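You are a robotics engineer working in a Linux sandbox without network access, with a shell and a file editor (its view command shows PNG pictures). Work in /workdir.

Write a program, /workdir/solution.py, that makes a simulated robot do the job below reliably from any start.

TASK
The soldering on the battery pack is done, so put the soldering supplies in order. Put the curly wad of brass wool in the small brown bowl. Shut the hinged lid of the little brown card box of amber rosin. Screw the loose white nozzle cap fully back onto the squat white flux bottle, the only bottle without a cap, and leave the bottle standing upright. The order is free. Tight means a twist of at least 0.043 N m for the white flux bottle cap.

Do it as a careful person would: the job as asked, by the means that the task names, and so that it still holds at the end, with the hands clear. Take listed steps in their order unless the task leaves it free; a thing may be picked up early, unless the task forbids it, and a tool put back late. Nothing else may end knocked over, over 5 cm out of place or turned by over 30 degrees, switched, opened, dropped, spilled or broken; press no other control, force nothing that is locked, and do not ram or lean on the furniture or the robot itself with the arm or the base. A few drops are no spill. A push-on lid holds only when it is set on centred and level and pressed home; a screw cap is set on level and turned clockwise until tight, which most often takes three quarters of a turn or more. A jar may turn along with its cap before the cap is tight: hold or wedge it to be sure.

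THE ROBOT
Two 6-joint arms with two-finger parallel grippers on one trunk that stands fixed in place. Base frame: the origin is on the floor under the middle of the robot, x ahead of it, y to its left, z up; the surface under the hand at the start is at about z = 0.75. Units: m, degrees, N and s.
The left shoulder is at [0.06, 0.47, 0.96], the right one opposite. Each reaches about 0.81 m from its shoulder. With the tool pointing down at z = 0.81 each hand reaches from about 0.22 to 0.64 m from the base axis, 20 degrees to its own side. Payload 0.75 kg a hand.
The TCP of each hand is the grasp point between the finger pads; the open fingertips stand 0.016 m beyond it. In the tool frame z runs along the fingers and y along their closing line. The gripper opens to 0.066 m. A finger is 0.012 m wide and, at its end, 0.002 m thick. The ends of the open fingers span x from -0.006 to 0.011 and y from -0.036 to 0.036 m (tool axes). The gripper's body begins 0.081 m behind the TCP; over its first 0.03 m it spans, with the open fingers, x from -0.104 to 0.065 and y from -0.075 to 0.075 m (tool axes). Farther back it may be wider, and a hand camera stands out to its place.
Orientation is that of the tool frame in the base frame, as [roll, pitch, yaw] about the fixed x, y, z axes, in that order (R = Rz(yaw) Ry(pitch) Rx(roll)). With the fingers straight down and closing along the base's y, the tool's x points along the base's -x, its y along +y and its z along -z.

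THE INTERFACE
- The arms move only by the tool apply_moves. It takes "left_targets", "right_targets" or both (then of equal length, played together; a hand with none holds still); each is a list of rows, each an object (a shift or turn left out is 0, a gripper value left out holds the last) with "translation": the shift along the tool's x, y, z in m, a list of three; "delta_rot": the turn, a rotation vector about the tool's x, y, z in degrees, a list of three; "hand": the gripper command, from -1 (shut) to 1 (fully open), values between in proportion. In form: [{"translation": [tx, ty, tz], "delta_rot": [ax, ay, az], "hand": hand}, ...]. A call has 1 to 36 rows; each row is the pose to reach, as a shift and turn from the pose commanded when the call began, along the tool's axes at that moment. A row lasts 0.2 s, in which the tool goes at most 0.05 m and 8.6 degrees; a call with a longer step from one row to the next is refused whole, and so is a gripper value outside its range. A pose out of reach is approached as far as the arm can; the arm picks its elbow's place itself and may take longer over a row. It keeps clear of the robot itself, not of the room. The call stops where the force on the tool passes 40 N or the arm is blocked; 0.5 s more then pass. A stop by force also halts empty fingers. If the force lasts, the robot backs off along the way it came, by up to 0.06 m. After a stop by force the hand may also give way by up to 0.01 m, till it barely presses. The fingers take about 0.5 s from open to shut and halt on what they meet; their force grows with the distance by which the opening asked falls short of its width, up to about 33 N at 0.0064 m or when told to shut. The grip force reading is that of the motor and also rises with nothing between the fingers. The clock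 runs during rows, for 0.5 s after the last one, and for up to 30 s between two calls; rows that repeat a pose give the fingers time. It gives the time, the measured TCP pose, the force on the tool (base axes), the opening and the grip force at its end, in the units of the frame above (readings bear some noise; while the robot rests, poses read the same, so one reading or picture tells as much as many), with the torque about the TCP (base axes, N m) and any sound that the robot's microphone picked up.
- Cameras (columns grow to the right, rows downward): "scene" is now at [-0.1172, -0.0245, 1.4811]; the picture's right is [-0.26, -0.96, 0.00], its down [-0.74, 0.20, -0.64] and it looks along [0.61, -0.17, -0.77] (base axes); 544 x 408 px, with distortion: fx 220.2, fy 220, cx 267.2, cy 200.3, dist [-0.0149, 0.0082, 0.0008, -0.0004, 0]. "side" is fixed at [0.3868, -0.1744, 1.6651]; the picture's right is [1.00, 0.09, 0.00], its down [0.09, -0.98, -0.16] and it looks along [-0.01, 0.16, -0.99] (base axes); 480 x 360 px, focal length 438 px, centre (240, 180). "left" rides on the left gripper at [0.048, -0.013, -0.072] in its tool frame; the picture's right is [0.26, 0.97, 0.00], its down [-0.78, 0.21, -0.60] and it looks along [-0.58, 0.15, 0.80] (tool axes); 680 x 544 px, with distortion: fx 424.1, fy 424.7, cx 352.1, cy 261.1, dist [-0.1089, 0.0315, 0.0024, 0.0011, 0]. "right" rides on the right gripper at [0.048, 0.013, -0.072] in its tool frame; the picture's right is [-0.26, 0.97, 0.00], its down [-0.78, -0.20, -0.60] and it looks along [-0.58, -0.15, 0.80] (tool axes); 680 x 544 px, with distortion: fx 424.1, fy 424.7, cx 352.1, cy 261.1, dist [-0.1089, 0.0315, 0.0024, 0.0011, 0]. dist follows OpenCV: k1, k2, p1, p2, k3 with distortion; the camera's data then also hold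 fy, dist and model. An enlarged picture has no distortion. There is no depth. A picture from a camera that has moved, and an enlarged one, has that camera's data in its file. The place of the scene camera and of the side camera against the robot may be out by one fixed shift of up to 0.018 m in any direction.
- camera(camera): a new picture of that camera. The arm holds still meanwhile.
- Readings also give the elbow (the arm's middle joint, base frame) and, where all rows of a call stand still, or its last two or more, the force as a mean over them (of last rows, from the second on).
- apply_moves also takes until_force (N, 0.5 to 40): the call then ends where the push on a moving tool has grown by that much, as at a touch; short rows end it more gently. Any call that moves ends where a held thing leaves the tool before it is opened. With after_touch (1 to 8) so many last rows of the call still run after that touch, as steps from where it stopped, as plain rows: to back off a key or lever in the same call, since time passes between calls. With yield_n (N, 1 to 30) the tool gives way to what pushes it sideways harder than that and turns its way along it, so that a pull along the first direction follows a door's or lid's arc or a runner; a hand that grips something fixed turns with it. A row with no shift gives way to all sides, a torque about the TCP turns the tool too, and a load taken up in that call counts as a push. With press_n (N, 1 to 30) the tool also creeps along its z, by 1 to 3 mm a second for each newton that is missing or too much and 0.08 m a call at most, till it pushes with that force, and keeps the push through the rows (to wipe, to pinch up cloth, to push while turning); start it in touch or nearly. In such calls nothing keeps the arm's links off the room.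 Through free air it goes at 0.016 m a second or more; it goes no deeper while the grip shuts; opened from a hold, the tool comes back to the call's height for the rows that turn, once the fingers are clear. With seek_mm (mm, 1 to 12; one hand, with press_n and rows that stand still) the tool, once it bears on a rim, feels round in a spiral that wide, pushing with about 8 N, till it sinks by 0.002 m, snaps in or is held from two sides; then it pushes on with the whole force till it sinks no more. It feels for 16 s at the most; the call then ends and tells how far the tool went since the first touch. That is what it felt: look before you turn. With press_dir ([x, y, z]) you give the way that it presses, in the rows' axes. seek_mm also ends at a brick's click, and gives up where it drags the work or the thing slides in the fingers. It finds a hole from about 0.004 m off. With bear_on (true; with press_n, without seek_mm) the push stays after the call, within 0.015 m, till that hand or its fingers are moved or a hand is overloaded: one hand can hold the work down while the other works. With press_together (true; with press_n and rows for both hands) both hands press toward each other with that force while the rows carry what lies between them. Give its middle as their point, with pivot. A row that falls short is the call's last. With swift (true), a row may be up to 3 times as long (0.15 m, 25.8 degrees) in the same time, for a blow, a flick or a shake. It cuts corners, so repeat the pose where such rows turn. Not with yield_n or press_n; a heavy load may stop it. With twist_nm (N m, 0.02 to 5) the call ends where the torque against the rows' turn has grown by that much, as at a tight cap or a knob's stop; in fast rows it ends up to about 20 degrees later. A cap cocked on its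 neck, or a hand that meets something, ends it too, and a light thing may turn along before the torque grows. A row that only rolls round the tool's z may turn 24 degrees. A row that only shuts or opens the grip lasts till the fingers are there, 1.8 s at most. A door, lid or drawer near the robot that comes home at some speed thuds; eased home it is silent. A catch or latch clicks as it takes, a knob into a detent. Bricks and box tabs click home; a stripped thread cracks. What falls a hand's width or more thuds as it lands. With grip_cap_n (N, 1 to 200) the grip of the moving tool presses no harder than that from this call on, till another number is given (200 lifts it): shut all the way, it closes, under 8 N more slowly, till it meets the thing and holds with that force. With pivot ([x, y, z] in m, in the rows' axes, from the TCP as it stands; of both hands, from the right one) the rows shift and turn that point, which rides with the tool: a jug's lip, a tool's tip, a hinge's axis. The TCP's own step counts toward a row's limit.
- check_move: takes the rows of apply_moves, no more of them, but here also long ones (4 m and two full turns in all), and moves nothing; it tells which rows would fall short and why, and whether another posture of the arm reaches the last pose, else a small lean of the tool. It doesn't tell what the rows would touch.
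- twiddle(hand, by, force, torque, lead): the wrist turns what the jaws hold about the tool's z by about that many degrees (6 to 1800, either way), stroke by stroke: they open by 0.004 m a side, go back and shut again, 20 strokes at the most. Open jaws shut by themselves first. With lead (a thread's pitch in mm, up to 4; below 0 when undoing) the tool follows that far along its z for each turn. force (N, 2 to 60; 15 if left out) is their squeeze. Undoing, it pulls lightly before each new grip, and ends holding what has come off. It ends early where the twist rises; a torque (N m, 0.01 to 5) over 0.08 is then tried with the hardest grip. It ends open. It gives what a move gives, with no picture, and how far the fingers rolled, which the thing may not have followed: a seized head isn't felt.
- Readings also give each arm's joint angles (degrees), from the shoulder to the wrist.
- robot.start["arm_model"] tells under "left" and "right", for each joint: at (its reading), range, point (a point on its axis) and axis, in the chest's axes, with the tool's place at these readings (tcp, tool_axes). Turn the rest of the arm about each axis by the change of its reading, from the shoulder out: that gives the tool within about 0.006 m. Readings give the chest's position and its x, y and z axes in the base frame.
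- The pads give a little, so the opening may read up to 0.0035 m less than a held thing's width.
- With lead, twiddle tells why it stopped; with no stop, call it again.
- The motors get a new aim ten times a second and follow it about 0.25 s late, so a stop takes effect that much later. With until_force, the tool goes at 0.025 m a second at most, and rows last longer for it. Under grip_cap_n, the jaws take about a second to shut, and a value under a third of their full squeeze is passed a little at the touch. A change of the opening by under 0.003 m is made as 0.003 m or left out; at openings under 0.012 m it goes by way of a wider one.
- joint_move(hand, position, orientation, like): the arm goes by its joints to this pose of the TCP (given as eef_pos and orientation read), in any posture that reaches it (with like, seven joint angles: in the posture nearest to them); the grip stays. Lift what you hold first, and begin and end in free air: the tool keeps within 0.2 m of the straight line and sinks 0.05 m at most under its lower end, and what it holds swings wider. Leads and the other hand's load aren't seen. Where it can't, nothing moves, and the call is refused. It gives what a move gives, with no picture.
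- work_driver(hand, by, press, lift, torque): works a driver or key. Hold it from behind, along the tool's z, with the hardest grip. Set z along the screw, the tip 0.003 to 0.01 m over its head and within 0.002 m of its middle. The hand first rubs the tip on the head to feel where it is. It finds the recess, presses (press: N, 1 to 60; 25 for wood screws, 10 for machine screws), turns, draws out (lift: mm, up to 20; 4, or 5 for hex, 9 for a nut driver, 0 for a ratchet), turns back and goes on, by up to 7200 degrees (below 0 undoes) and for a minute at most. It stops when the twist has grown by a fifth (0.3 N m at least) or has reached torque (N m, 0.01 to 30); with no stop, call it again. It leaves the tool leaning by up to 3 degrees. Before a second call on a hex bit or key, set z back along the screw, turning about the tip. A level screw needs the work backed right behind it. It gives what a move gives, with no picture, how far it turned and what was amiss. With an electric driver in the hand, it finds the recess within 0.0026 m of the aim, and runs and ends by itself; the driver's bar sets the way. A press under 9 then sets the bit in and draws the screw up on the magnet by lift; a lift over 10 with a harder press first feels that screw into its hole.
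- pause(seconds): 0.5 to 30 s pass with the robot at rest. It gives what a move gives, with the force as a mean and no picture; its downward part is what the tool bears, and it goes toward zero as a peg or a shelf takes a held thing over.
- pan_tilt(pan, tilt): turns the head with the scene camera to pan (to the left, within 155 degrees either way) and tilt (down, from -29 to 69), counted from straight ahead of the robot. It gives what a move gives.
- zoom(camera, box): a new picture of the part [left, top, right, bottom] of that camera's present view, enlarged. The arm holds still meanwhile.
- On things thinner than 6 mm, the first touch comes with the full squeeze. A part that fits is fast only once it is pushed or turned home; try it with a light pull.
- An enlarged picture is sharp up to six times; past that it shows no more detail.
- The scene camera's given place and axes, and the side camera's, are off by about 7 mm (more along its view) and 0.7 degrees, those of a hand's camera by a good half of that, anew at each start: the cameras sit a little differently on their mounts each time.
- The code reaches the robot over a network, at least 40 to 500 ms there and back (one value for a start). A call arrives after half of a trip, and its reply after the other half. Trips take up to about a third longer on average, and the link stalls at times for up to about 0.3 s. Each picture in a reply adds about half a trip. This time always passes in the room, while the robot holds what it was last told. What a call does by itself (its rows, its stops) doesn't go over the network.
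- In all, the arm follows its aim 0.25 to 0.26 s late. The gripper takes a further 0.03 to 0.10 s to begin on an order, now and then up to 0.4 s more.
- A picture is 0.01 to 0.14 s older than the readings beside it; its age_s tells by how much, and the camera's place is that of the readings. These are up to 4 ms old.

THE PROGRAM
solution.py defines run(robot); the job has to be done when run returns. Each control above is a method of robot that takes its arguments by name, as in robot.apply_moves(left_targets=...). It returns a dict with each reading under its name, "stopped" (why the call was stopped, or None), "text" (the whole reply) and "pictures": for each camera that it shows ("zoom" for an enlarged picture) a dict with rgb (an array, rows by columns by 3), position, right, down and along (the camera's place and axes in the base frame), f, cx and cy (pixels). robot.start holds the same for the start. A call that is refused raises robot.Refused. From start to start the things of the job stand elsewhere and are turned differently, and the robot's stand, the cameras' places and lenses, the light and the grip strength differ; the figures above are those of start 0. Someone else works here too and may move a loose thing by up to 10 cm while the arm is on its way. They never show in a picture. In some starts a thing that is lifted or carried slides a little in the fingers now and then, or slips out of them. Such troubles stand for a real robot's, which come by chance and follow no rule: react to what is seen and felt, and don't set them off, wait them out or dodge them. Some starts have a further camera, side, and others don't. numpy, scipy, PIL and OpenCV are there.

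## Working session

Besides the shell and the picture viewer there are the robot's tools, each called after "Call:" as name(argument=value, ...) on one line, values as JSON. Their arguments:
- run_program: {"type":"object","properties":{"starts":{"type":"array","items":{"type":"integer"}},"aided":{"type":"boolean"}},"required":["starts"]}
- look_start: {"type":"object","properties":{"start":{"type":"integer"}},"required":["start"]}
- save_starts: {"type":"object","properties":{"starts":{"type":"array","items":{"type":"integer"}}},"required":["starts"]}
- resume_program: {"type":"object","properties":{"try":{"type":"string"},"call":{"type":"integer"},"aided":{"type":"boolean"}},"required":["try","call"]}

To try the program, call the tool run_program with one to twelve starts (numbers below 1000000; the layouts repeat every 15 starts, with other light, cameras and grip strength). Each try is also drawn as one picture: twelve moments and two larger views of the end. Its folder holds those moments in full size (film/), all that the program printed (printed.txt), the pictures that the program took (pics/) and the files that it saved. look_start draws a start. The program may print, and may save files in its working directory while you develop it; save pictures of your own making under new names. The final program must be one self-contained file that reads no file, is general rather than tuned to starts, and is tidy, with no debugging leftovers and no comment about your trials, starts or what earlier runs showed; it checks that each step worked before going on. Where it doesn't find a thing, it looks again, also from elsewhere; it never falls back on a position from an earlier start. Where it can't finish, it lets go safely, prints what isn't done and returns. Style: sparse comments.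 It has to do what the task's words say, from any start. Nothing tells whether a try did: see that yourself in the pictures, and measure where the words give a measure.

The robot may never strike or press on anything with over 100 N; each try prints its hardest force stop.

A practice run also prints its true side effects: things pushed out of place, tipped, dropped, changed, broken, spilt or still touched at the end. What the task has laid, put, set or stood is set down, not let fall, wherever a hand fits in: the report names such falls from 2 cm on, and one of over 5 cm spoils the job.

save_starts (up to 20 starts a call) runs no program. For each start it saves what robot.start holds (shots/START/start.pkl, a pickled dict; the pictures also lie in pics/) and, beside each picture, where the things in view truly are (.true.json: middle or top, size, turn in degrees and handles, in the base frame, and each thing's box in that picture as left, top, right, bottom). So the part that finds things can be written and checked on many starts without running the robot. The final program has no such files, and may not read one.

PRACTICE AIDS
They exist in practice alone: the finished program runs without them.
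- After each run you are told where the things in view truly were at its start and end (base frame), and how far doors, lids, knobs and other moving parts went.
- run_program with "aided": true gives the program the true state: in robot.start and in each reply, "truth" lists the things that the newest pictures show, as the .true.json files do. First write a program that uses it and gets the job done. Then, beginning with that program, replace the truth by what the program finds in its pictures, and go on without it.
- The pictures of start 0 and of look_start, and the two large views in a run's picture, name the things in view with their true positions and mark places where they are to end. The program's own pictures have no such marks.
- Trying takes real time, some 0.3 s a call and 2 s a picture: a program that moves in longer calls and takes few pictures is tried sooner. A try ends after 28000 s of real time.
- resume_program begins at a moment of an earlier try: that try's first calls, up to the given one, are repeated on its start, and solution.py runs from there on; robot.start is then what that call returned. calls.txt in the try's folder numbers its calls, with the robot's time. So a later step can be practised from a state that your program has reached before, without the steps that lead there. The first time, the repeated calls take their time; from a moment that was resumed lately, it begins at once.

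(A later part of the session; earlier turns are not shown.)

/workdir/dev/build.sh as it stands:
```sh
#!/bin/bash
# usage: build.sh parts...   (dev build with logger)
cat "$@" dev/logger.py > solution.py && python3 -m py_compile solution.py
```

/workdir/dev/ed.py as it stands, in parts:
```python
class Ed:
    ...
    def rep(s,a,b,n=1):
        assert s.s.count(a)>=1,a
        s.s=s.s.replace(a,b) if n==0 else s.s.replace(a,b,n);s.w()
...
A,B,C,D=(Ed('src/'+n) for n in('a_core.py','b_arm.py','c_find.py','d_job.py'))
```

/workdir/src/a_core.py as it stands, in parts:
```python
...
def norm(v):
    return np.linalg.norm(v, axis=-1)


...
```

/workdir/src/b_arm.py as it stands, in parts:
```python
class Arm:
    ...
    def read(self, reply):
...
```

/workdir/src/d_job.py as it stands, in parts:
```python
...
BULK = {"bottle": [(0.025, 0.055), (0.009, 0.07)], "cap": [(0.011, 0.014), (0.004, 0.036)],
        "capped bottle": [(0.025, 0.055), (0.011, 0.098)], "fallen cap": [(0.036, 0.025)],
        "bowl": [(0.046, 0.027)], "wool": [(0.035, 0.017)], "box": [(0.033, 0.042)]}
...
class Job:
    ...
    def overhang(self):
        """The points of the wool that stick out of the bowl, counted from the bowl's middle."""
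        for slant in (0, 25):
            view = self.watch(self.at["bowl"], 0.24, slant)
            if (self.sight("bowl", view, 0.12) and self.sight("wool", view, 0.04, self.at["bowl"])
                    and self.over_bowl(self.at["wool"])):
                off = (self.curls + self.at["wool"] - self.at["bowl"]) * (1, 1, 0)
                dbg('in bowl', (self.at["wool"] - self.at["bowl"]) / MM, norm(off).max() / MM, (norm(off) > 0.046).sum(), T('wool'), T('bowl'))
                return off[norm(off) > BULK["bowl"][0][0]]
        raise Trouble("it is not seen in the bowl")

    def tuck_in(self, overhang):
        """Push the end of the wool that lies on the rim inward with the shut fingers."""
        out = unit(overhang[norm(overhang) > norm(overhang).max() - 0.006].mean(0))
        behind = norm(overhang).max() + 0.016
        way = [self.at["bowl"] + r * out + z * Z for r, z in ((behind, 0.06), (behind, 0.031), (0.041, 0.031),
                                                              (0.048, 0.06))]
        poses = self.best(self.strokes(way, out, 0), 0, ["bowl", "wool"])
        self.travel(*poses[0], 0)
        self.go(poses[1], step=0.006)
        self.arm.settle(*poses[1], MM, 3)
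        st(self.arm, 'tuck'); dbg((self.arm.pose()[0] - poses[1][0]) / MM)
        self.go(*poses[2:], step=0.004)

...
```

```bash
cd /workdir && sed -n 325,396p src/d_job.py; cat dev/f6.py; cat dev/sh2.py; ls runs/042_start181/pics | head -40; cat runs/042_start181/dbg.txt | cut -c1-200 | tail -25
```

```text
        a, A = self.arm.pose()
        p = a + A @ self.hold.p
        aside = unit(np.cross(Z, goal - p))
        options = []
        for lift, detour, spin in product((0.015, 0.05, 0.085), (0, -0.04, 0.04, -0.08, 0.08), range(-90, 91, 15)):
            start, end = level(p, TABLE + lift), level(goal, TABLE + lift)
            way = start, (start + end) / 2 + detour * aside, end
            poses = [self.holding_at(c, turn(k / 2 * self.swung(goal, spin)) @ A) for k, c in enumerate(way)]
            options.append((20 * lift + 4 * abs(detour) + abs(spin) / 200, poses))
        poses = self.best(options, self.arm.width)
        self.go(poses[0], step=0.008)
        self.go(*poses[1:], self.holding_at(goal, poses[-1][1]))

    def release(self, width):
        a, A = self.arm.pose()
        self.at[self.held] = level(a + A @ self.hold.p, TABLE)
        self.held = None
        self.arm.grip(width)

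    def put(self, goal):
        arm, name = self.arm, self.held
        if name in PROFILE:
            self.check_hold()
        R = arm.pose()[1]
        self.go(self.holding_at(goal + 0.008 * Z, R), self.holding_at(goal - 0.002 * Z, R), step=0.004)
        st(arm, 'down')
        self.release(GRIP[name][2])
        self.withdraw(BULK[name][-1][1])

    def spot_for(self, name, origin, reach=NEAR):
        """A clear, dark place on the bench within that reach of the right arm and of the one at work."""
        c = level(self.right.shoulder, TABLE) + (reach - 0.04) * self.right.outward(origin)
        view = self.watch(c, 0.33)
        P, room = free_room(view, c, 0.16)
        others = self.at.keys() - {name, "fallen " + name}
        for other in others:
            room = np.minimum(room, norm(P - self.at[other]) - BULK[other][0][0])
        beyond = np.maximum(self.right.reach(P), self.arm.reach(P)) - reach
        cost = (norm(P - origin) + 3 * abs(beyond + 0.04) + 50 * np.maximum(beyond + 0.008, 0)
                + 20 * np.maximum(BULK[name][0][0] + 0.02 - room, 0)
                + sample(blur(view.white, 20), view.project(P)) / 600)
        for other in others & PROFILE.keys():
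            cost += 5 * np.maximum(0.09 - norm(P - self.at[other]), 0)
        best = np.unravel_index(cost.argmin(), cost.shape)
        dbg('spot', P[best] / MM, room[best] / MM)
        if room[best] < BULK[name][0][0]:
            raise Trouble(f"there is no room for the {name}")
        return P[best]

    def take_fallen_cap(self):
        """Grip the cap across its axis, with the hand leaning toward its nozzle as far as may be."""
        axis, stances = self.axis["fallen cap"], []
        for tilt, swing in product(range(0, 46, 5), range(-90, 91, 10)):
            R = self.arm.facing(self.at["fallen cap"], tilt, swing)
            x, y, z = axis @ R
            sideways = abs(unit(np.cross(axis, R[:, 2]))[2])
            if sideways < 0.3:
                roll = np.arctan2(y, x) / DEG
                stances += [(6 + 8 * z + 4 * sideways, tilt, swing, roll + flip) for flip in (0, 180)]
        self.take("fallen cap", stances)

    def stand_cap(self):
        """Set the fallen cap on its rim, or else lay it so that the next grip can."""
        arm = self.arm
        for _ in range(3):
            self.search("fallen cap")
            self.need("fallen cap")
            goal = self.spot_for("cap", self.at["fallen cap"])
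            self.take_fallen_cap()
            self.held, self.at["cap"] = "cap", self.at.pop("fallen cap")
            leans = [arm.facing(goal, *stance) for stance in product(range(15, 56, 4), range(-60, 61, 15), (0, 180))]
            leans = [(4 * angle(R @ self.hold.axis, Z), R) for R in leans if angle(R @ self.hold.axis, Z) < 36 * DEG]


def run(robot):
    job = Job(robot)
    job.use(job.right)
    k = int(robot.start['right_eef_pos'][0] * 1e4) % 4
    take = job.take_wool
    def take2():
        take()
        far = job.curls[norm(job.curls - job.curls.mean(0)).argmax()]
        d = unit(level(far)) * (0.013, 0.02, -0.012, 0.016)[k]
        print('offset', k)
        job.hold.p = job.hold.p - (d + 0.006 * Z) @ job.arm.pose()[1]
        job.take_wool = take
    job.take_wool = take2
    for _ in range(3):
        try:
            job.stow_wool(); break
        except (Trouble, robot.Refused) as trouble:
            print('TROUBLE', trouble); dbg('TROUBLE', trouble); job.let_go()
    print('tucks', job.tucks)
import sys,glob,cv2,numpy as np,os
run,cols,sc=sys.argv[1],int(sys.argv[2]),float(sys.argv[3]);lo,hi=(int(a) for a in (sys.argv[4:6] or (1,9999)))
fs=[f for f in sorted(glob.glob(f'runs/{run}/pics/*right.png')) if lo<=int(os.path.basename(f)[:3])<=hi]
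ims=[]
for f in fs:
    im=cv2.resize(cv2.imread(f),None,fx=sc,fy=sc,interpolation=cv2.INTER_AREA);im=(255*(im/255.)**.75).astype(np.uint8)
    cv2.putText(im,os.path.basename(f)[:3],(3,14),0,.5,(0,255,255),1);ims.append(im)
while len(ims)%cols:ims.append(ims[0]*0)
cv2.imwrite('view/a.png',np.vstack([np.hstack(ims[i:i+cols]) for i in range(0,len(ims),cols)]))
000_left.json
000_left.png
000_right.json
000_right.png
000_scene.json
000_scene.png
000_side.json
000_side.png
008_right.json
008_right.png
011_right.json
011_right.png
016_right.json
016_right.png
021_right.json
021_right.png
026_right.json
026_right.png
030_right.json
030_right.png
034_right.json
034_right.png
038_right.json
038_right.png
041_right.json
041_right.png
048_right.json
048_right.png
050_right.json
050_right.png
052_right.json
052_right.png
060_right.json
060_right.png
071_right.json
071_right.png
[36] clasp p [480.01 -39.29 771.19] q5 80.03 lead [ 0.01 -1.61 -0.58  0.01  0.26 -0.23] F [13.1, 16.7, 0.4] Mz -0.23 w 0.0215 11.5 
[36] best 0.01 [ 24.44  32.22  92.62 -25.09  44.42  83.75]
[39] bowl 0.83 [ 0.54 -0.32  0.78]
[39] sight bowl 0.03 [ 538.46 -315.26  750.  ] [-1. -5.] [[0.54, -0.311, 0.764], 156.0, 0]
[41] bowl 0.81 [ 0.54 -0.32  0.78]
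[41] sight bowl 0.03 [ 538.46 -315.26  750.  ] [0. 0.] [[0.54, -0.311, 0.764], 156.0, 0]
[42] wool down p [ 538.6  -332.01  794.4 ] q5 85.58 lead [ 0.01  0.07 -0.4  -0.12 -0.34  0.06] F [-7.7, -3.8, 7.4] Mz -0.09 w 0.019 12.2 
[43] [[0.549, -0.322, 0.776], -1.0, 27] [[0.54, -0.311, 0.764], 156.0, 0]
[46] best 0.33 [ 14.95  20.41  97.72  15.41  40.17 118.11]
[49] bowl 0.88 [ 0.54 -0.31  0.78]
[49] sight bowl 0.12 [ 540.46 -314.26  750.  ] [2. 1.] [[0.54, -0.311, 0.764], 156.0, 0]
[49] wool 0.47
[49] wool 0.56
[49] sight wool 0.04 [ 538.96 -335.76  761.  ] [ -1.5 -21.5] [[0.538, -0.334, 0.775], -60.0, 101]
[49] in bowl [ -1.5 -21.5  11. ] 57.14 112 [[0.538, -0.334, 0.775], -60.0, 101] [[0.54, -0.311, 0.764], 156.0, 0]
[49] best 0.07 [ 11.66  40.58  74.22  -2.54  61.15 152.14]
[54] tuck p [ 577.78 -378.49  797.3 ] q5 151.89 lead [ 0.28 -0.32 -0.27  0.01 -0.35  0.05] F [-13.0, -3.4, 3.0] Mz 0.02 w 0.0 25.6 
[54] [ 0.49 -0.67  0.62]
[55] best 0.33 [ 15.02  20.78  97.14  15.31  40.36 118.27]
[58] bowl 0.88 [ 0.54 -0.31  0.78]
[58] sight bowl 0.12 [ 540.46 -314.26  750.  ] [0. 0.] [[0.54, -0.311, 0.764], 156.0, 0]
[58] wool 0.48
[58] wool 0.55
[58] sight wool 0.04 [ 535.96 -329.76  761.  ] [ -4.5 -15.5] [[0.533, -0.328, 0.774], -68.0, 111]
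[58] in bowl [ -4.5 -15.5  11. ] 46.87 9 [[0.533, -0.328, 0.774], -68.0, 111] [[0.54, -0.311, 0.764], 156.0, 0]
```

```bash
cd /workdir && cat src/c_find.py
```

```text
def spot_body(view, profile, centre, radius, R):
    """The likeliest place for a turned body in each cell near centre, with its contrast."""
    size = profile[:, 0].max()
    step, cell = size / 4, 0.04
    fine, found = grid(cell / 2, step).reshape(-1, 3), []
    for c in centre + grid(radius, cell).reshape(-1, 3):
        if norm(c - centre) > radius + cell / 2 or not view.sees(view.project(c + fine + size * Z)).any():
            continue
        P, N = outline(profile, c, R, view.p, size / 3.5)
        inner, outer = (view.project(P + side * 0.7 * step * N + fine[:, None]) for side in (-1, 1))
        a, b = view.pick(view.white, inner), view.pick(view.white, outer)
        seen = view.sees(inner) & view.sees(outer)
        step_down = np.clip((a - b) / (0.4 * a + 15), -0.5, 1) * np.clip((a - 50) / 50, 0, 1)
        score = (step_down * seen).sum(1) / np.maximum(seen.sum(1), 0.6 * len(P) + 1)
        found.append((score.max(), c + fine[score.argmax()]))
    return found


def rest_height(profile, axis):
    """How high the middle of its foot is when a turned body with this axis touches the bench."""
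    return (profile @ (norm(axis[:2]), -axis[2])).max()


def find_body(view, profile, centre, radius, axes, sigma, least=0.7):
    """The best fit near centre of a turned body whose axis is near one of those given."""
    places = []
    for axis in axes:
        c, R = level(centre, TABLE + rest_height(profile, axis)), align(Z, axis)
        places += [(score, p, R) for score, p in spot_body(view, profile, c, radius, R) if score > 0.25]
    fits = [fit_body(view, profile, p, R, sigma, np.clip(profile[1, 0] / 3 / view.pixel(p), 4, 25))
            for _, p, R in sorted(places, key=lambda f: -f[0])[:4 + len(axes) // 2]]
    return max((f for f in fits if f.score > least), key=lambda f: f.score, default=None)


def find_standing(view, profile, centre, radius, loose):
    sigma = np.r_[0.02, 0.02, loose * MM, loose * 0.6 * DEG, loose * 0.6 * DEG, 0.01]
    return find_body(view, profile, centre, radius, [Z], sigma, 0.6 if radius < 0.05 else 0.7)


def find_fallen_cap(view, centre, radius, axis=None, least=0.9):
    """The cap on its side, level or resting on its nozzle; with its axis known, a weaker match will do."""
    sigma = [0.02, 0.02, 2 * MM, 0.05, 0.05, 0.3]
    if axis is not None:
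        return find_body(view, CAP, centre, radius, [axis], sigma)
    axes = [unit(heading(a * DEG) - np.tan(dip) * Z) for dip, a in product((0, DIP), range(0, 360, 24))]
    return find_body(view, CAP, centre, radius, axes, sigma, least)


def lid_point(opening, along, clear=0.0):
    """A point at a distance from the hinge and clear of the lid's outer face, in the box's frame."""
    c, s = np.cos(opening), np.sin(opening)
    return np.array([BOX[0] - along * c + clear * s, 0, BOX[2] + along * s + clear * c])


def patches(mask, trim):
    count, labels = cv2.connectedComponents(cv2.morphologyEx(
        mask.astype(np.uint8), cv2.MORPH_OPEN, cv2.getStructuringElement(cv2.MORPH_ELLIPSE, (trim, trim))))
    return [labels == k for k in range(1, count)]


def tint(view, p):
    """For each pixel, how much redder it is than the bench around p."""
    r, g, _ = cv2.split(view.rgb + 1)
    return r / g / np.median(view.pick(r / g, view.project(p + grid(0.07, 0.005))))


def lid_shown(view, box):
    """The card-brown area that shows where the raised lid of the box would be."""
    def cover(*section):
        return view.cover(np.array([a + side * BOX[1] * Y for a in section for side in (-1, 1)]) @ box.R.T + box.p)

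    lid = cover(lid_point(0, 0), lid_point(115 * DEG, 2 * BOX[0]))
    body = cover(*((BOX + 2 * MM) * (x, 0, z) for x in (-1, 1) for z in (0, 1)))
    return (tint(view, box.p)[lid & view.clear > body] > 1.04).sum() * view.pixel(box.p) ** 2


def find_open_box(view, centre, radius):
    """An amber rectangle of the rosin's size with a lid along one side, which becomes its +x side."""
    P, rgb, seen = view.from_above(centre, radius + 0.03, TABLE + BOX[2] - MM)
    r, g, b = cv2.split(blur(rgb, 1))
    amber = (r - b > 70) & (g > 0.45 * r) & (g < r) | (r > 0.95 * view.rgb[..., 0].max()) & (r - b > 25)
    found = []
    for patch in patches(amber & seen & (r > 0.8 * cv2.dilate(r * amber, np.ones((21, 21)))), 9):
        middle, sides, degrees = cv2.minAreaRect(P[patch][:, :2].astype(np.float32))
        if 0.016 < min(sides) < 0.031 and 0.033 < max(sides) < 0.052 and patch.sum() * MM ** 2 > 0.8 * np.prod(sides):
            yaw = degrees + 90 * (sides[0] > sides[1])
            a, b = (Fit(level(middle, TABLE), turn((yaw + flip) * DEG * Z)) for flip in (0, 180))
            lead = lid_shown(view, a) - lid_shown(view, b)
            found += [(lead, a), (-lead, b)]
    lead, box = max(found, key=lambda f: f[0], default=(0, None))
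    return box if lead > 170 * MM ** 2 else None


def label_shown(view, box):
    """Whether the white label on the outside of the lid covers the box."""
    top = view.project(box.p + (grid(0.7, 0.1) + Z) * BOX @ box.R.T)
    r, _, b = np.median(view.pick(view.rgb, top), (0, 1))
    bench = np.median(view.pick(view.white, view.project(box.p + grid(0.045, 0.003))))
    dbg('label', float(b / r), float(min(r, b) / bench))
    return b > 0.62 * r and min(r, b) > 1.6 * bench


def brassiness(rgb, seen):
    """How yellow each cell is, and how much it is both yellow and finely curled."""
    grey, soft = rgb.mean(2), blur(rgb, 1.5)
    curl = blur(np.minimum(abs(grey - cv2.medianBlur(grey, 5)) / (blur(grey, 3) + 10), 0.3), 2.5)
    yellow = (soft[..., 1] - soft[..., 2] - 0.5 * abs(soft[..., 0] - 1.1 * soft[..., 1])) / (soft.mean(2) + 10)
    yellow = (yellow - np.median(yellow[seen])) * seen
    return yellow, np.sqrt(curl * np.clip(yellow, 0, 0.17))


def find_bowl(view, centre, radius):
    """The middle of a ring of the bowl's size that is red-brown within and not without."""
    P, rgb, seen = view.from_above(centre, radius + 0.06, TABLE + 0.027)
    if not seen.any():
        return None
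    r, g, b = cv2.split(blur(rgb, 1))
    red = (r - g) / (r + g + 20)
    brown = np.clip((red - np.percentile(red[seen], 30)) / 0.1, 0, 1) * (red < 0.36) * (g - b < 1.1 * (r - g))
    seen &= (brown > 0.5) | (blur(brassiness(rgb, seen)[1], 2) < 0.09)
    distance = norm(grid(0.055, MM))
    shares = []
    for near, far in ((0.036, 0.045), (0.046, 0.055)):
        ring = (distance > near) & (distance < far)
        total, shown = (cv2.filter2D(a.astype(np.float32), -1, ring / ring.sum()) for a in (brown * seen, seen))
        shares.append(total / np.maximum(shown, 0.35 if radius < 0.05 else 0.6))
    score = (shares[0] - shares[1]) * (norm(P - level(centre, TABLE + 0.027)) < radius)
    dbg('bowl', float(score.max()), P.reshape(-1, 3)[score.argmax()])
    return level(P.reshape(-1, 3)[score.argmax()], TABLE) if score.max() > 0.45 else None


def unlike_wool(P, patch):
    """How unevenly the patch's edge follows the outline of the wool, either side up."""
    middle, axes = P[patch][:, :2].mean(0), np.linalg.eigh(np.cov(P[patch][:, :2].T))[1][:, ::-1]
    edge = (P[patch > cv2.erode(patch.astype(np.uint8), None)][:, None, :2] - middle) @ axes
    discs = np.linspace(WOOL[:-1], WOOL[1:], 5).reshape(-1, 3)
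    return min((norm(edge * flip - discs[:, :2]) - discs[:, 2]).min(1).std() for flip in product((1, -1), repeat=2))


def find_wool(view, centre, radius, z):
    """The points that the wool covers."""
    P, rgb, seen = view.from_above(centre, radius + 0.045, z)
    if not seen.any():
        return None
    yellow, brass = brassiness(rgb, seen)
    masks = [brass > max(share * blur(brass, 5).max(), 0.03) for share in (0.62, 0.72, 0.82)]
    masks += [yellow > least for least in (0.08, 0.11, 0.14, 0.17, 0.2)]
    rim = cv2.dilate(1 - seen.astype(np.uint8), np.ones((5, 5)), borderValue=1) > 0
    best, points = 0.045, None
    for patch in (patch for mask in masks for patch in patches(mask, 7)):
        if 850 < patch.sum() < 2900 and (patch & rim).sum() < 25:
            score = np.percentile(brass[patch], 80) - 20 * unlike_wool(P, patch)
            if score > best:
                best, points = score, P[patch]
    dbg('wool', float(best * 10))
    return points


def free_room(view, centre, radius):
    """Places on the table, and how far each is from anything that lies there."""
    P, rgb, seen = view.from_above(centre, radius, TABLE)
    plain = blur(np.log(cv2.medianBlur(rgb.astype(np.uint8), 7) + 15.0), 1.5)
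    slope = np.hypot(*np.gradient(plain, axis=(0, 1))).max(2)
    return P, cv2.distanceTransform((seen & (slope < 0.06)).astype(np.uint8), cv2.DIST_L2, 5) * MM
```

```bash
cd /workdir && python3 - <<'E'
import cv2,glob,numpy as np,os
rows=[]
for s in (181,187,189,238):
    fs=sorted(glob.glob(f'runs/042_start{s}/pics/*right.png'))
    print(s,[os.path.basename(f)[:3] for f in fs][-6:], sorted(os.listdir(f'runs/042_start{s}/film'))[-4:])
    rows.append(cv2.imread(fs[-1]))
im=np.vstack([np.hstack(rows[:2]),np.hstack(rows[2:])])
cv2.imwrite('view/a.png',(255*(im/255.)**.75).astype(np.uint8))
E
```

```text
181 ['041', '048', '050', '052', '060', '071'] ['08_66s.png', '09_72s.png', '10_84s.png', '11_88s.png']
187 ['087', '097', '107', '112', '121', '126'] ['08_117s.png', '09_132s.png', '10_162s.png', '11_177s.png']
189 ['052', '061', '073', '087', '098', '109'] ['08_109s.png', '09_122s.png', '10_136s.png', '11_146s.png']
238 ['046', '048', '052', '059', '072', '085'] ['08_95s.png', '09_101s.png', '10_118s.png', '11_127s.png']
```

View /workdir/view/a.png

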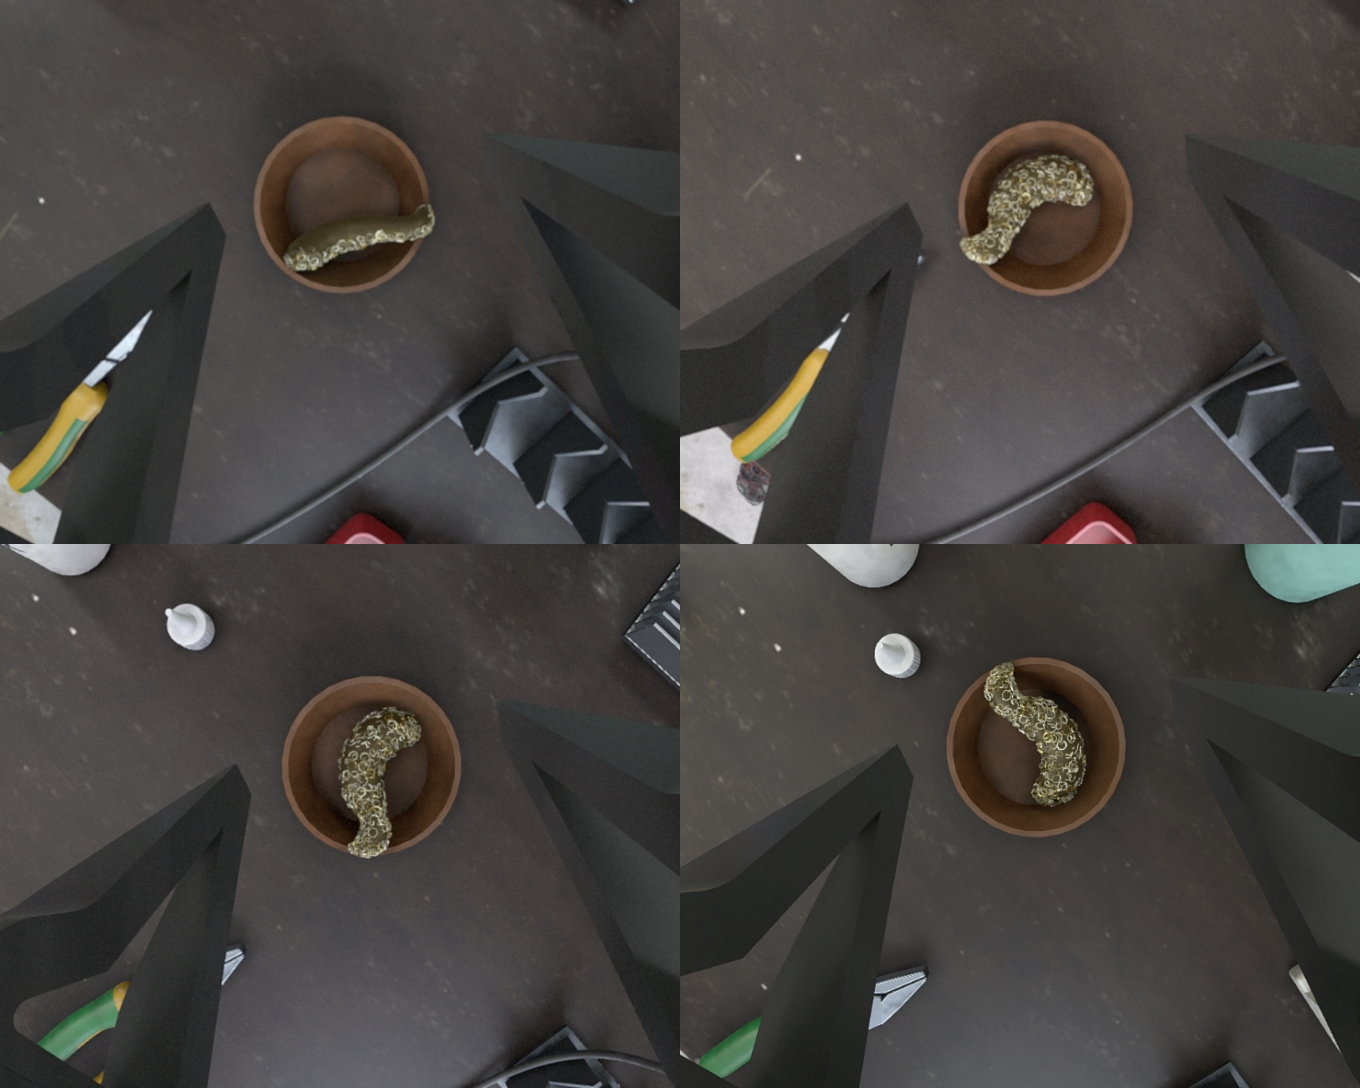

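```bash
cd /workdir && python3 - <<'E'
exec(open('dev/ed.py').read())
D.rep('return off[norm(off) > BULK["bowl"][0][0]]','return off[norm(off) > 0.049]')
D.rep('''(behind, 0.031), (0.041, 0.031),
                                                              (0.048, 0.06))]''','''(behind, 0.031), (0.036, 0.031),
                                                              (0.044, 0.06))]''')
E
cat dev/ed.py; grep -n "0.049\|0.036, 0.031" src/d_job.py; dev/build.sh src/*.py dev/x_common.py dev/f6.py
```

```text
class Ed:
    def __init__(s,f):s.f=f;s.s=open(f).read()
    def rep(s,a,b,n=1):
        assert s.s.count(a)>=1,a
        s.s=s.s.replace(a,b) if n==0 else s.s.replace(a,b,n);s.w()
    def between(s,a,b,new):
        i=s.s.index(a);j=s.s.index(b,i+1) if b else len(s.s);s.s=s.s[:i]+new+s.s[j:];s.w()
    def w(s):open(s.f,'w').write(s.s)
A,B,C,D=(Ed('src/'+n) for n in('a_core.py','b_arm.py','c_find.py','d_job.py'))
13:GRIP = {"bottle": (0.034, 0.049, JAW), "cap": (0.007, 0.021, 0.04), "capped bottle": (HOME + 0.008, 0.021, 0.04),
498:                return off[norm(off) > 0.049]
505:        way = [self.at["bowl"] + r * out + z * Z for r, z in ((behind, 0.06), (behind, 0.031), (0.036, 0.031),
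```

Call:
run_program(starts=[238,181,189,187], aided=true)

```text
start 238: the program ran to its end; ended at 111 s after 59 calls; force stops 0; side effects: none; picture: runs/043_start238/film.png
truly, at the start (base frame, m): brass wool wad middle [0.479, -0.089, 0.758], turned 162.0 degrees; brown scrap bowl middle [0.569, -0.199, 0.764], turned -89.0 degrees; rosin box lid middle [0.469, 0.07, 0.779], turned to 110.0 degrees (shut 0.0, open 140.0); white flux bottle middle [0.567, -0.058, 0.785], turned 58.0 degrees; red balance wire middle [0.281, 0.131, 0.798]; white balance wire middle [0.272, 0.115, 0.797]; yellow balance wire middle [0.278, 0.14, 0.795]; bare battery pack middle [0.297, 0.124, 0.773], turned -106.0 degrees; red power lead middle [0.225, 0.112, 0.79]; grey power lead middle [0.359, 0.191, 0.779]; work lamp head middle [0.512, 0.244, 0.919], turned to -0.0 degrees (shut -35.0, open 35.0); solder wire middle [0.413, 0.192, 0.78]; rosin box middle [0.45, 0.07, 0.757], turned -90.0 degrees; solder spool middle [0.425, 0.19, 0.763], turned -90.0 degrees; pink wire offcut middle [0.371, 0.2, 0.751]; iron switch middle [0.304, -0.115, 0.773], turned to -12.0 degrees (shut -12.0, open 12.0)
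truly, at the end (base frame, m): brass wool wad middle [0.567, -0.198, 0.77], turned 140.0 degrees; brown scrap bowl middle [0.569, -0.199, 0.764], turned -90.0 degrees; rosin box lid middle [0.469, 0.07, 0.779], turned to 110.0 degrees (shut 0.0, open 140.0); white flux bottle middle [0.567, -0.058, 0.785], turned 58.0 degrees; white flux bottle cap middle [0.54, -0.115, 0.768], turned -90.0 degrees; mint pen cup middle [0.755, -0.195, 0.796], turned -90.0 degrees; glue gun trigger middle [0.694, -0.038, 0.763], turned to -0.0 degrees (shut 0.0, open 20.0); aluminium heat sink middle [0.755, -0.305, 0.764], turned -78.0 degrees; glue gun middle [0.693, -0.033, 0.763], turned -98.0 degrees; combination pliers middle [0.352, -0.251, 0.758], turned -90.0 degrees; iron plug middle [0.645, -0.455, 0.796], turned -90.0 degrees; pliers handle middle [0.325, -0.273, 0.758], turned to 0.0 degrees (shut 0.0, open 32.0); iron switch middle [0.304, -0.115, 0.773], turned to -12.0 degrees (shut -12.0, open 12.0); work lamp head middle [0.512, 0.244, 0.919], turned to -0.0 degrees (shut -35.0, open 35.0); soldering iron middle [0.328, -0.067, 0.76], turned -118.0 degrees; case screw middle [0.648, 0.079, 0.756], turned 94.0 degrees
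truly, parts that move: rosin box lid turns from 0 (shut) to 140 (open) degrees: 110 at the start, 110 to 110 on the way, 110 at the end; work lamp head turns from -35 (shut) to 35 (open) degrees: -0 at the start, -0 to -0 on the way, -0 at the end; iron switch turns from -12 (shut) to 12 (open) degrees: -12 at the start, -12 to -12 on the way, -12 at the end; pliers handle turns from 0 (shut) to 32 (open) degrees: 0 at the start, 0 to 0 on the way, 0 at the end; tweezers leg turns from 0 (shut) to 5 (open) degrees: -0 at the start, -0 to -0 on the way, -0 at the end; glue gun trigger turns from 0 (shut) to 20 (open) degrees: -0 at the start, -0 to -0 on the way, -0 at the end
offset 3
tucks 1

start 181: the program ran to its end; ended at 94 s after 60 calls; force stops 0; side effects: none; picture: runs/043_start181/film.png
truly, at the start (base frame, m): brass wool wad middle [0.482, -0.034, 0.758], turned 9.0 degrees; brown scrap bowl middle [0.54, -0.311, 0.764], turned 156.0 degrees; rosin box lid middle [0.469, 0.07, 0.779], turned to 110.0 degrees (shut 0.0, open 140.0); white flux bottle middle [0.555, -0.043, 0.785], turned 172.0 degrees; red balance wire middle [0.281, 0.131, 0.798]; white balance wire middle [0.272, 0.115, 0.797]; yellow balance wire middle [0.278, 0.14, 0.795]; work lamp head middle [0.512, 0.244, 0.919], turned to -0.0 degrees (shut -35.0, open 35.0); grey power lead middle [0.359, 0.191, 0.779]; bare battery pack middle [0.297, 0.124, 0.773], turned -106.0 degrees; red power lead middle [0.225, 0.112, 0.79]; solder wire middle [0.413, 0.192, 0.78]; solder spool middle [0.425, 0.19, 0.763], turned -90.0 degrees; pink wire offcut middle [0.371, 0.2, 0.751]; steel tweezers middle [0.287, 0.251, 0.754], turned -69.0 degrees; tweezers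 leg middle [0.287, 0.237, 0.754], turned to -0.0 degrees (shut 0.0, open 5.0)
truly, at the end (base frame, m): brass wool wad middle [0.539, -0.316, 0.772], turned -2.0 degrees; brown scrap bowl middle [0.54, -0.311, 0.764], turned 156.0 degrees; rosin box lid middle [0.469, 0.07, 0.779], turned to 110.0 degrees (shut 0.0, open 140.0); white flux bottle middle [0.555, -0.043, 0.785], turned 172.0 degrees; iron plug middle [0.645, -0.455, 0.796], turned -90.0 degrees; white flux bottle cap middle [0.54, -0.115, 0.768], turned -90.0 degrees; aluminium heat sink middle [0.755, -0.305, 0.764], turned -78.0 degrees; combination pliers middle [0.352, -0.251, 0.758], turned -90.0 degrees; iron stand middle [0.52, -0.53, 0.771], turned -90.0 degrees; pliers handle middle [0.325, -0.273, 0.758], turned to 0.0 degrees (shut 0.0, open 32.0); mint pen cup middle [0.755, -0.195, 0.796], turned -90.0 degrees; red half case middle [0.35, -0.478, 0.76], turned -87.0 degrees; work lamp head middle [0.512, 0.244, 0.919], turned to -0.0 degrees (shut -35.0, open 35.0); iron cord middle [0.332, -0.344, 0.683]; iron switch middle [0.304, -0.115, 0.773], turned to -12.0 degrees (shut -12.0, open 12.0); red balance wire middle [0.281, 0.131, 0.798]
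truly, parts that move: rosin box lid turns from 0 (shut) to 140 (open) degrees: 110 at the start, 110 to 110 on the way, 110 at the end; work lamp head turns from -35 (shut) to 35 (open) degrees: -0 at the start, -0 to -0 on the way, -0 at the end; tweezers leg turns from 0 (shut) to 5 (open) degrees: -0 at the start, -0 to -0 on the way, -0 at the end; iron switch turns from -12 (shut) to 12 (open) degrees: -12 at the start, -12 to -12 on the way, -12 at the end; pliers handle turns from 0 (shut) to 32 (open) degrees: 0 at the start, 0 to 0 on the way, 0 at the end; glue gun trigger turns from 0 (shut) to 20 (open) degrees: -0 at the start, -0 to -0 on the way, -0 at the end
offset 1
tucks 1

start 189: the program ran to its end; ended at 89 s after 61 calls; force stops 0; side effects: none; picture: runs/043_start189/film.png
truly, at the start (base frame, m): brass wool wad middle [0.493, -0.053, 0.758], turned -61.0 degrees; brown scrap bowl middle [0.613, -0.234, 0.764], turned -13.0 degrees; rosin box lid middle [0.519, 0.07, 0.779], turned to 110.0 degrees (shut 0.0, open 140.0); white flux bottle middle [0.576, -0.028, 0.785], turned -95.0 degrees; white balance wire middle [0.322, 0.115, 0.797]; red balance wire middle [0.331, 0.131, 0.798]; red power lead middle [0.275, 0.112, 0.79]; yellow balance wire middle [0.328, 0.14, 0.795]; bare battery pack middle [0.347, 0.124, 0.773], turned -106.0 degrees; grey power lead middle [0.409, 0.191, 0.779]; iron switch middle [0.354, -0.115, 0.773], turned to -12.0 degrees (shut -12.0, open 12.0); tweezers leg middle [0.337, 0.237, 0.754], turned to -0.0 degrees (shut 0.0, open 5.0); steel tweezers middle [0.337, 0.251, 0.754], turned -69.0 degrees; soldering iron middle [0.378, -0.067, 0.76], turned -118.0 degrees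; solder wire middle [0.463, 0.192, 0.78]; work lamp head middle [0.562, 0.244, 0.919], turned to -0.0 degrees (shut -35.0, open 35.0)
truly, at the end (base frame, m): brass wool wad middle [0.606, -0.227, 0.773], turned -160.0 degrees; brown scrap bowl middle [0.614, -0.232, 0.764], turned -14.0 degrees; rosin box lid middle [0.519, 0.07, 0.779], turned to 110.0 degrees (shut 0.0, open 140.0); white flux bottle middle [0.576, -0.028, 0.785], turned -95.0 degrees; white flux bottle cap middle [0.59, -0.115, 0.768], turned -90.0 degrees; mint pen cup middle [0.805, -0.195, 0.796], turned -90.0 degrees; aluminium heat sink middle [0.805, -0.305, 0.764], turned -78.0 degrees; iron plug middle [0.695, -0.455, 0.796], turned -90.0 degrees; glue gun trigger middle [0.744, -0.038, 0.763], turned to -0.0 degrees (shut 0.0, open 20.0); combination pliers middle [0.402, -0.251, 0.758], turned -90.0 degrees; glue gun middle [0.743, -0.033, 0.763], turned -98.0 degrees; pliers handle middle [0.375, -0.273, 0.758], turned to 0.0 degrees (shut 0.0, open 32.0); iron switch middle [0.354, -0.115, 0.773], turned to -12.0 degrees (shut -12.0, open 12.0); soldering iron middle [0.378, -0.067, 0.76], turned -118.0 degrees; iron stand middle [0.57, -0.53, 0.771], turned -90.0 degrees; iron cord middle [0.382, -0.344, 0.683]
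truly, parts that move: rosin box lid turns from 0 (shut) to 140 (open) degrees: 110 at the start, 110 to 110 on the way, 110 at the end; iron switch turns from -12 (shut) to 12 (open) degrees: -12 at the start, -12 to -12 on the way, -12 at the end; tweezers leg turns from 0 (shut) to 5 (open) degrees: -0 at the start, -0 to -0 on the way, -0 at the end; work lamp head turns from -35 (shut) to 35 (open) degrees: -0 at the start, -0 to -0 on the way, -0 at the end; pliers handle turns from 0 (shut) to 32 (open) degrees: 0 at the start, 0 to 0 on the way, 0 at the end; glue gun trigger turns from 0 (shut) to 20 (open) degrees: -0 at the start, -0 to -0 on the way, -0 at the end
offset 3
tucks 1

start 187: the program ran to its end; ended at 70 s after 46 calls; force stops 0; side effects: none; picture: runs/043_start187/film.png
truly, at the start (base frame, m): brass wool wad middle [0.444, -0.084, 0.758], turned -108.0 degrees; brown scrap bowl middle [0.504, -0.295, 0.764], turned 176.0 degrees; rosin box lid middle [0.469, 0.07, 0.779], turned to 110.0 degrees (shut 0.0, open 140.0); white flux bottle middle [0.542, -0.06, 0.785], turned -68.0 degrees; iron switch middle [0.304, -0.115, 0.773], turned to -12.0 degrees (shut -12.0, open 12.0); red balance wire middle [0.281, 0.131, 0.798]; white balance wire middle [0.272, 0.115, 0.797]; soldering iron middle [0.328, -0.067, 0.76], turned -118.0 degrees; yellow balance wire middle [0.278, 0.14, 0.795]; red power lead middle [0.225, 0.112, 0.79]; combination pliers middle [0.352, -0.251, 0.758], turned -90.0 degrees; pliers handle middle [0.324, -0.273, 0.758], turned to 0.0 degrees (shut 0.0, open 32.0); bare battery pack middle [0.297, 0.124, 0.773], turned -106.0 degrees; grey power lead middle [0.359, 0.191,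 0.779]; work lamp head middle [0.512, 0.243, 0.919], turned to -0.0 degrees (shut -35.0, open 35.0); solder wire middle [0.413, 0.192, 0.78]
truly, at the end (base frame, m): brass wool wad middle [0.49, -0.283, 0.774], turned 165.0 degrees; brown scrap bowl middle [0.504, -0.295, 0.764], turned 176.0 degrees; rosin box lid middle [0.469, 0.07, 0.779], turned to 110.0 degrees (shut 0.0, open 140.0); white flux bottle middle [0.637, -0.054, 0.785], turned -61.0 degrees; combination pliers middle [0.352, -0.251, 0.758], turned -90.0 degrees; pliers handle middle [0.324, -0.273, 0.758], turned to 0.0 degrees (shut 0.0, open 32.0); white flux bottle cap middle [0.54, -0.115, 0.768], turned -90.0 degrees; iron plug middle [0.645, -0.455, 0.796], turned -90.0 degrees; iron stand middle [0.52, -0.53, 0.771], turned -90.0 degrees; red half case middle [0.35, -0.478, 0.76], turned -87.0 degrees; iron cord middle [0.331, -0.344, 0.683]; aluminium heat sink middle [0.755, -0.305, 0.764], turned -78.0 degrees; iron switch middle [0.304, -0.115, 0.773], turned to -12.0 degrees (shut -12.0, open 12.0); mint pen cup middle [0.755, -0.195, 0.796], turned -90.0 degrees; soldering iron middle [0.328, -0.067, 0.76], turned -118.0 degrees; work lamp head middle [0.512, 0.243, 0.919], turned to -0.0 degrees (shut -35.0, open 35.0)
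truly, parts that move: rosin box lid turns from 0 (shut) to 140 (open) degrees: 110 at the start, 110 to 110 on the way, 110 at the end; iron switch turns from -12 (shut) to 12 (open) degrees: -12 at the start, -12 to -12 on the way, -12 at the end; pliers handle turns from 0 (shut) to 32 (open) degrees: 0 at the start, 0 to 0 on the way, 0 at the end; work lamp head turns from -35 (shut) to 35 (open) degrees: -0 at the start, -0 to -0 on the way, -0 at the end; tweezers leg turns from 0 (shut) to 5 (open) degrees: -0 at the start, -0 to -0 on the way, -0 at the end; glue gun trigger turns from 0 (shut) to 20 (open) degrees: -0 at the start, -0 to -0 on the way, -0 at the end
offset 3
tucks 0
```

```bash
cd /workdir && grep "in bowl" runs/043*/dbg.txt | cut -c1-200; python3 - <<'E'
import cv2,glob,numpy as np,os
rows=[]
for s in (181,187,189,238):
    fs=sorted(glob.glob(f'runs/043_start{s}/pics/*right.png'))
    rows.append(cv2.resize(cv2.imread(fs[-1])[70:340,210:500],None,fx=1.6,fy=1.6))
im=np.vstack([np.hstack(rows[:2]),np.hstack(rows[2:])])
cv2.imwrite('view/a.png',(255*(im/255.)**.75).astype(np.uint8))
E
```

```text
runs/043_start181/dbg.txt:[52] in bowl [  7. -12.  11.] 52.2 103 [[0.544, -0.321, 0.772], -5.0, 29] [[0.54, -0.311, 0.764], 156.0, 0]
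runs/043_start181/dbg.txt:[60] in bowl [ 1.5 -6.5 11. ] 46.57 5 [[0.539, -0.316, 0.772], -2.0, 29] [[0.54, -0.311, 0.764], 156.0, 0]
runs/043_start187/dbg.txt:[46] in bowl [-12.5  12.5  11. ] 50.22 34 [[0.49, -0.283, 0.774], 165.0, 101] [[0.504, -0.295, 0.764], 176.0, 0]
runs/043_start189/dbg.txt:[52] in bowl [-27.   5.  11.] 57.78 160 [[0.588, -0.228, 0.774], -176.0, 121] [[0.613, -0.234, 0.764], -13.0, 0]
runs/043_start189/dbg.txt:[61] in bowl [-7.5  3.  11. ] 43.42 0 [[0.606, -0.227, 0.773], -160.0, 113] [[0.614, -0.232, 0.764], -14.0, 0]
runs/043_start238/dbg.txt:[48] in bowl [-3. 20. 11.] 59.08 217 [[0.568, -0.182, 0.773], 146.0, 33] [[0.569, -0.199, 0.764], -90.0, 0]
runs/043_start238/dbg.txt:[59] in bowl [-4.5  4.  11. ] 43.1 0 [[0.567, -0.198, 0.77], 140.0, 24] [[0.569, -0.199, 0.764], -90.0, 0]
```

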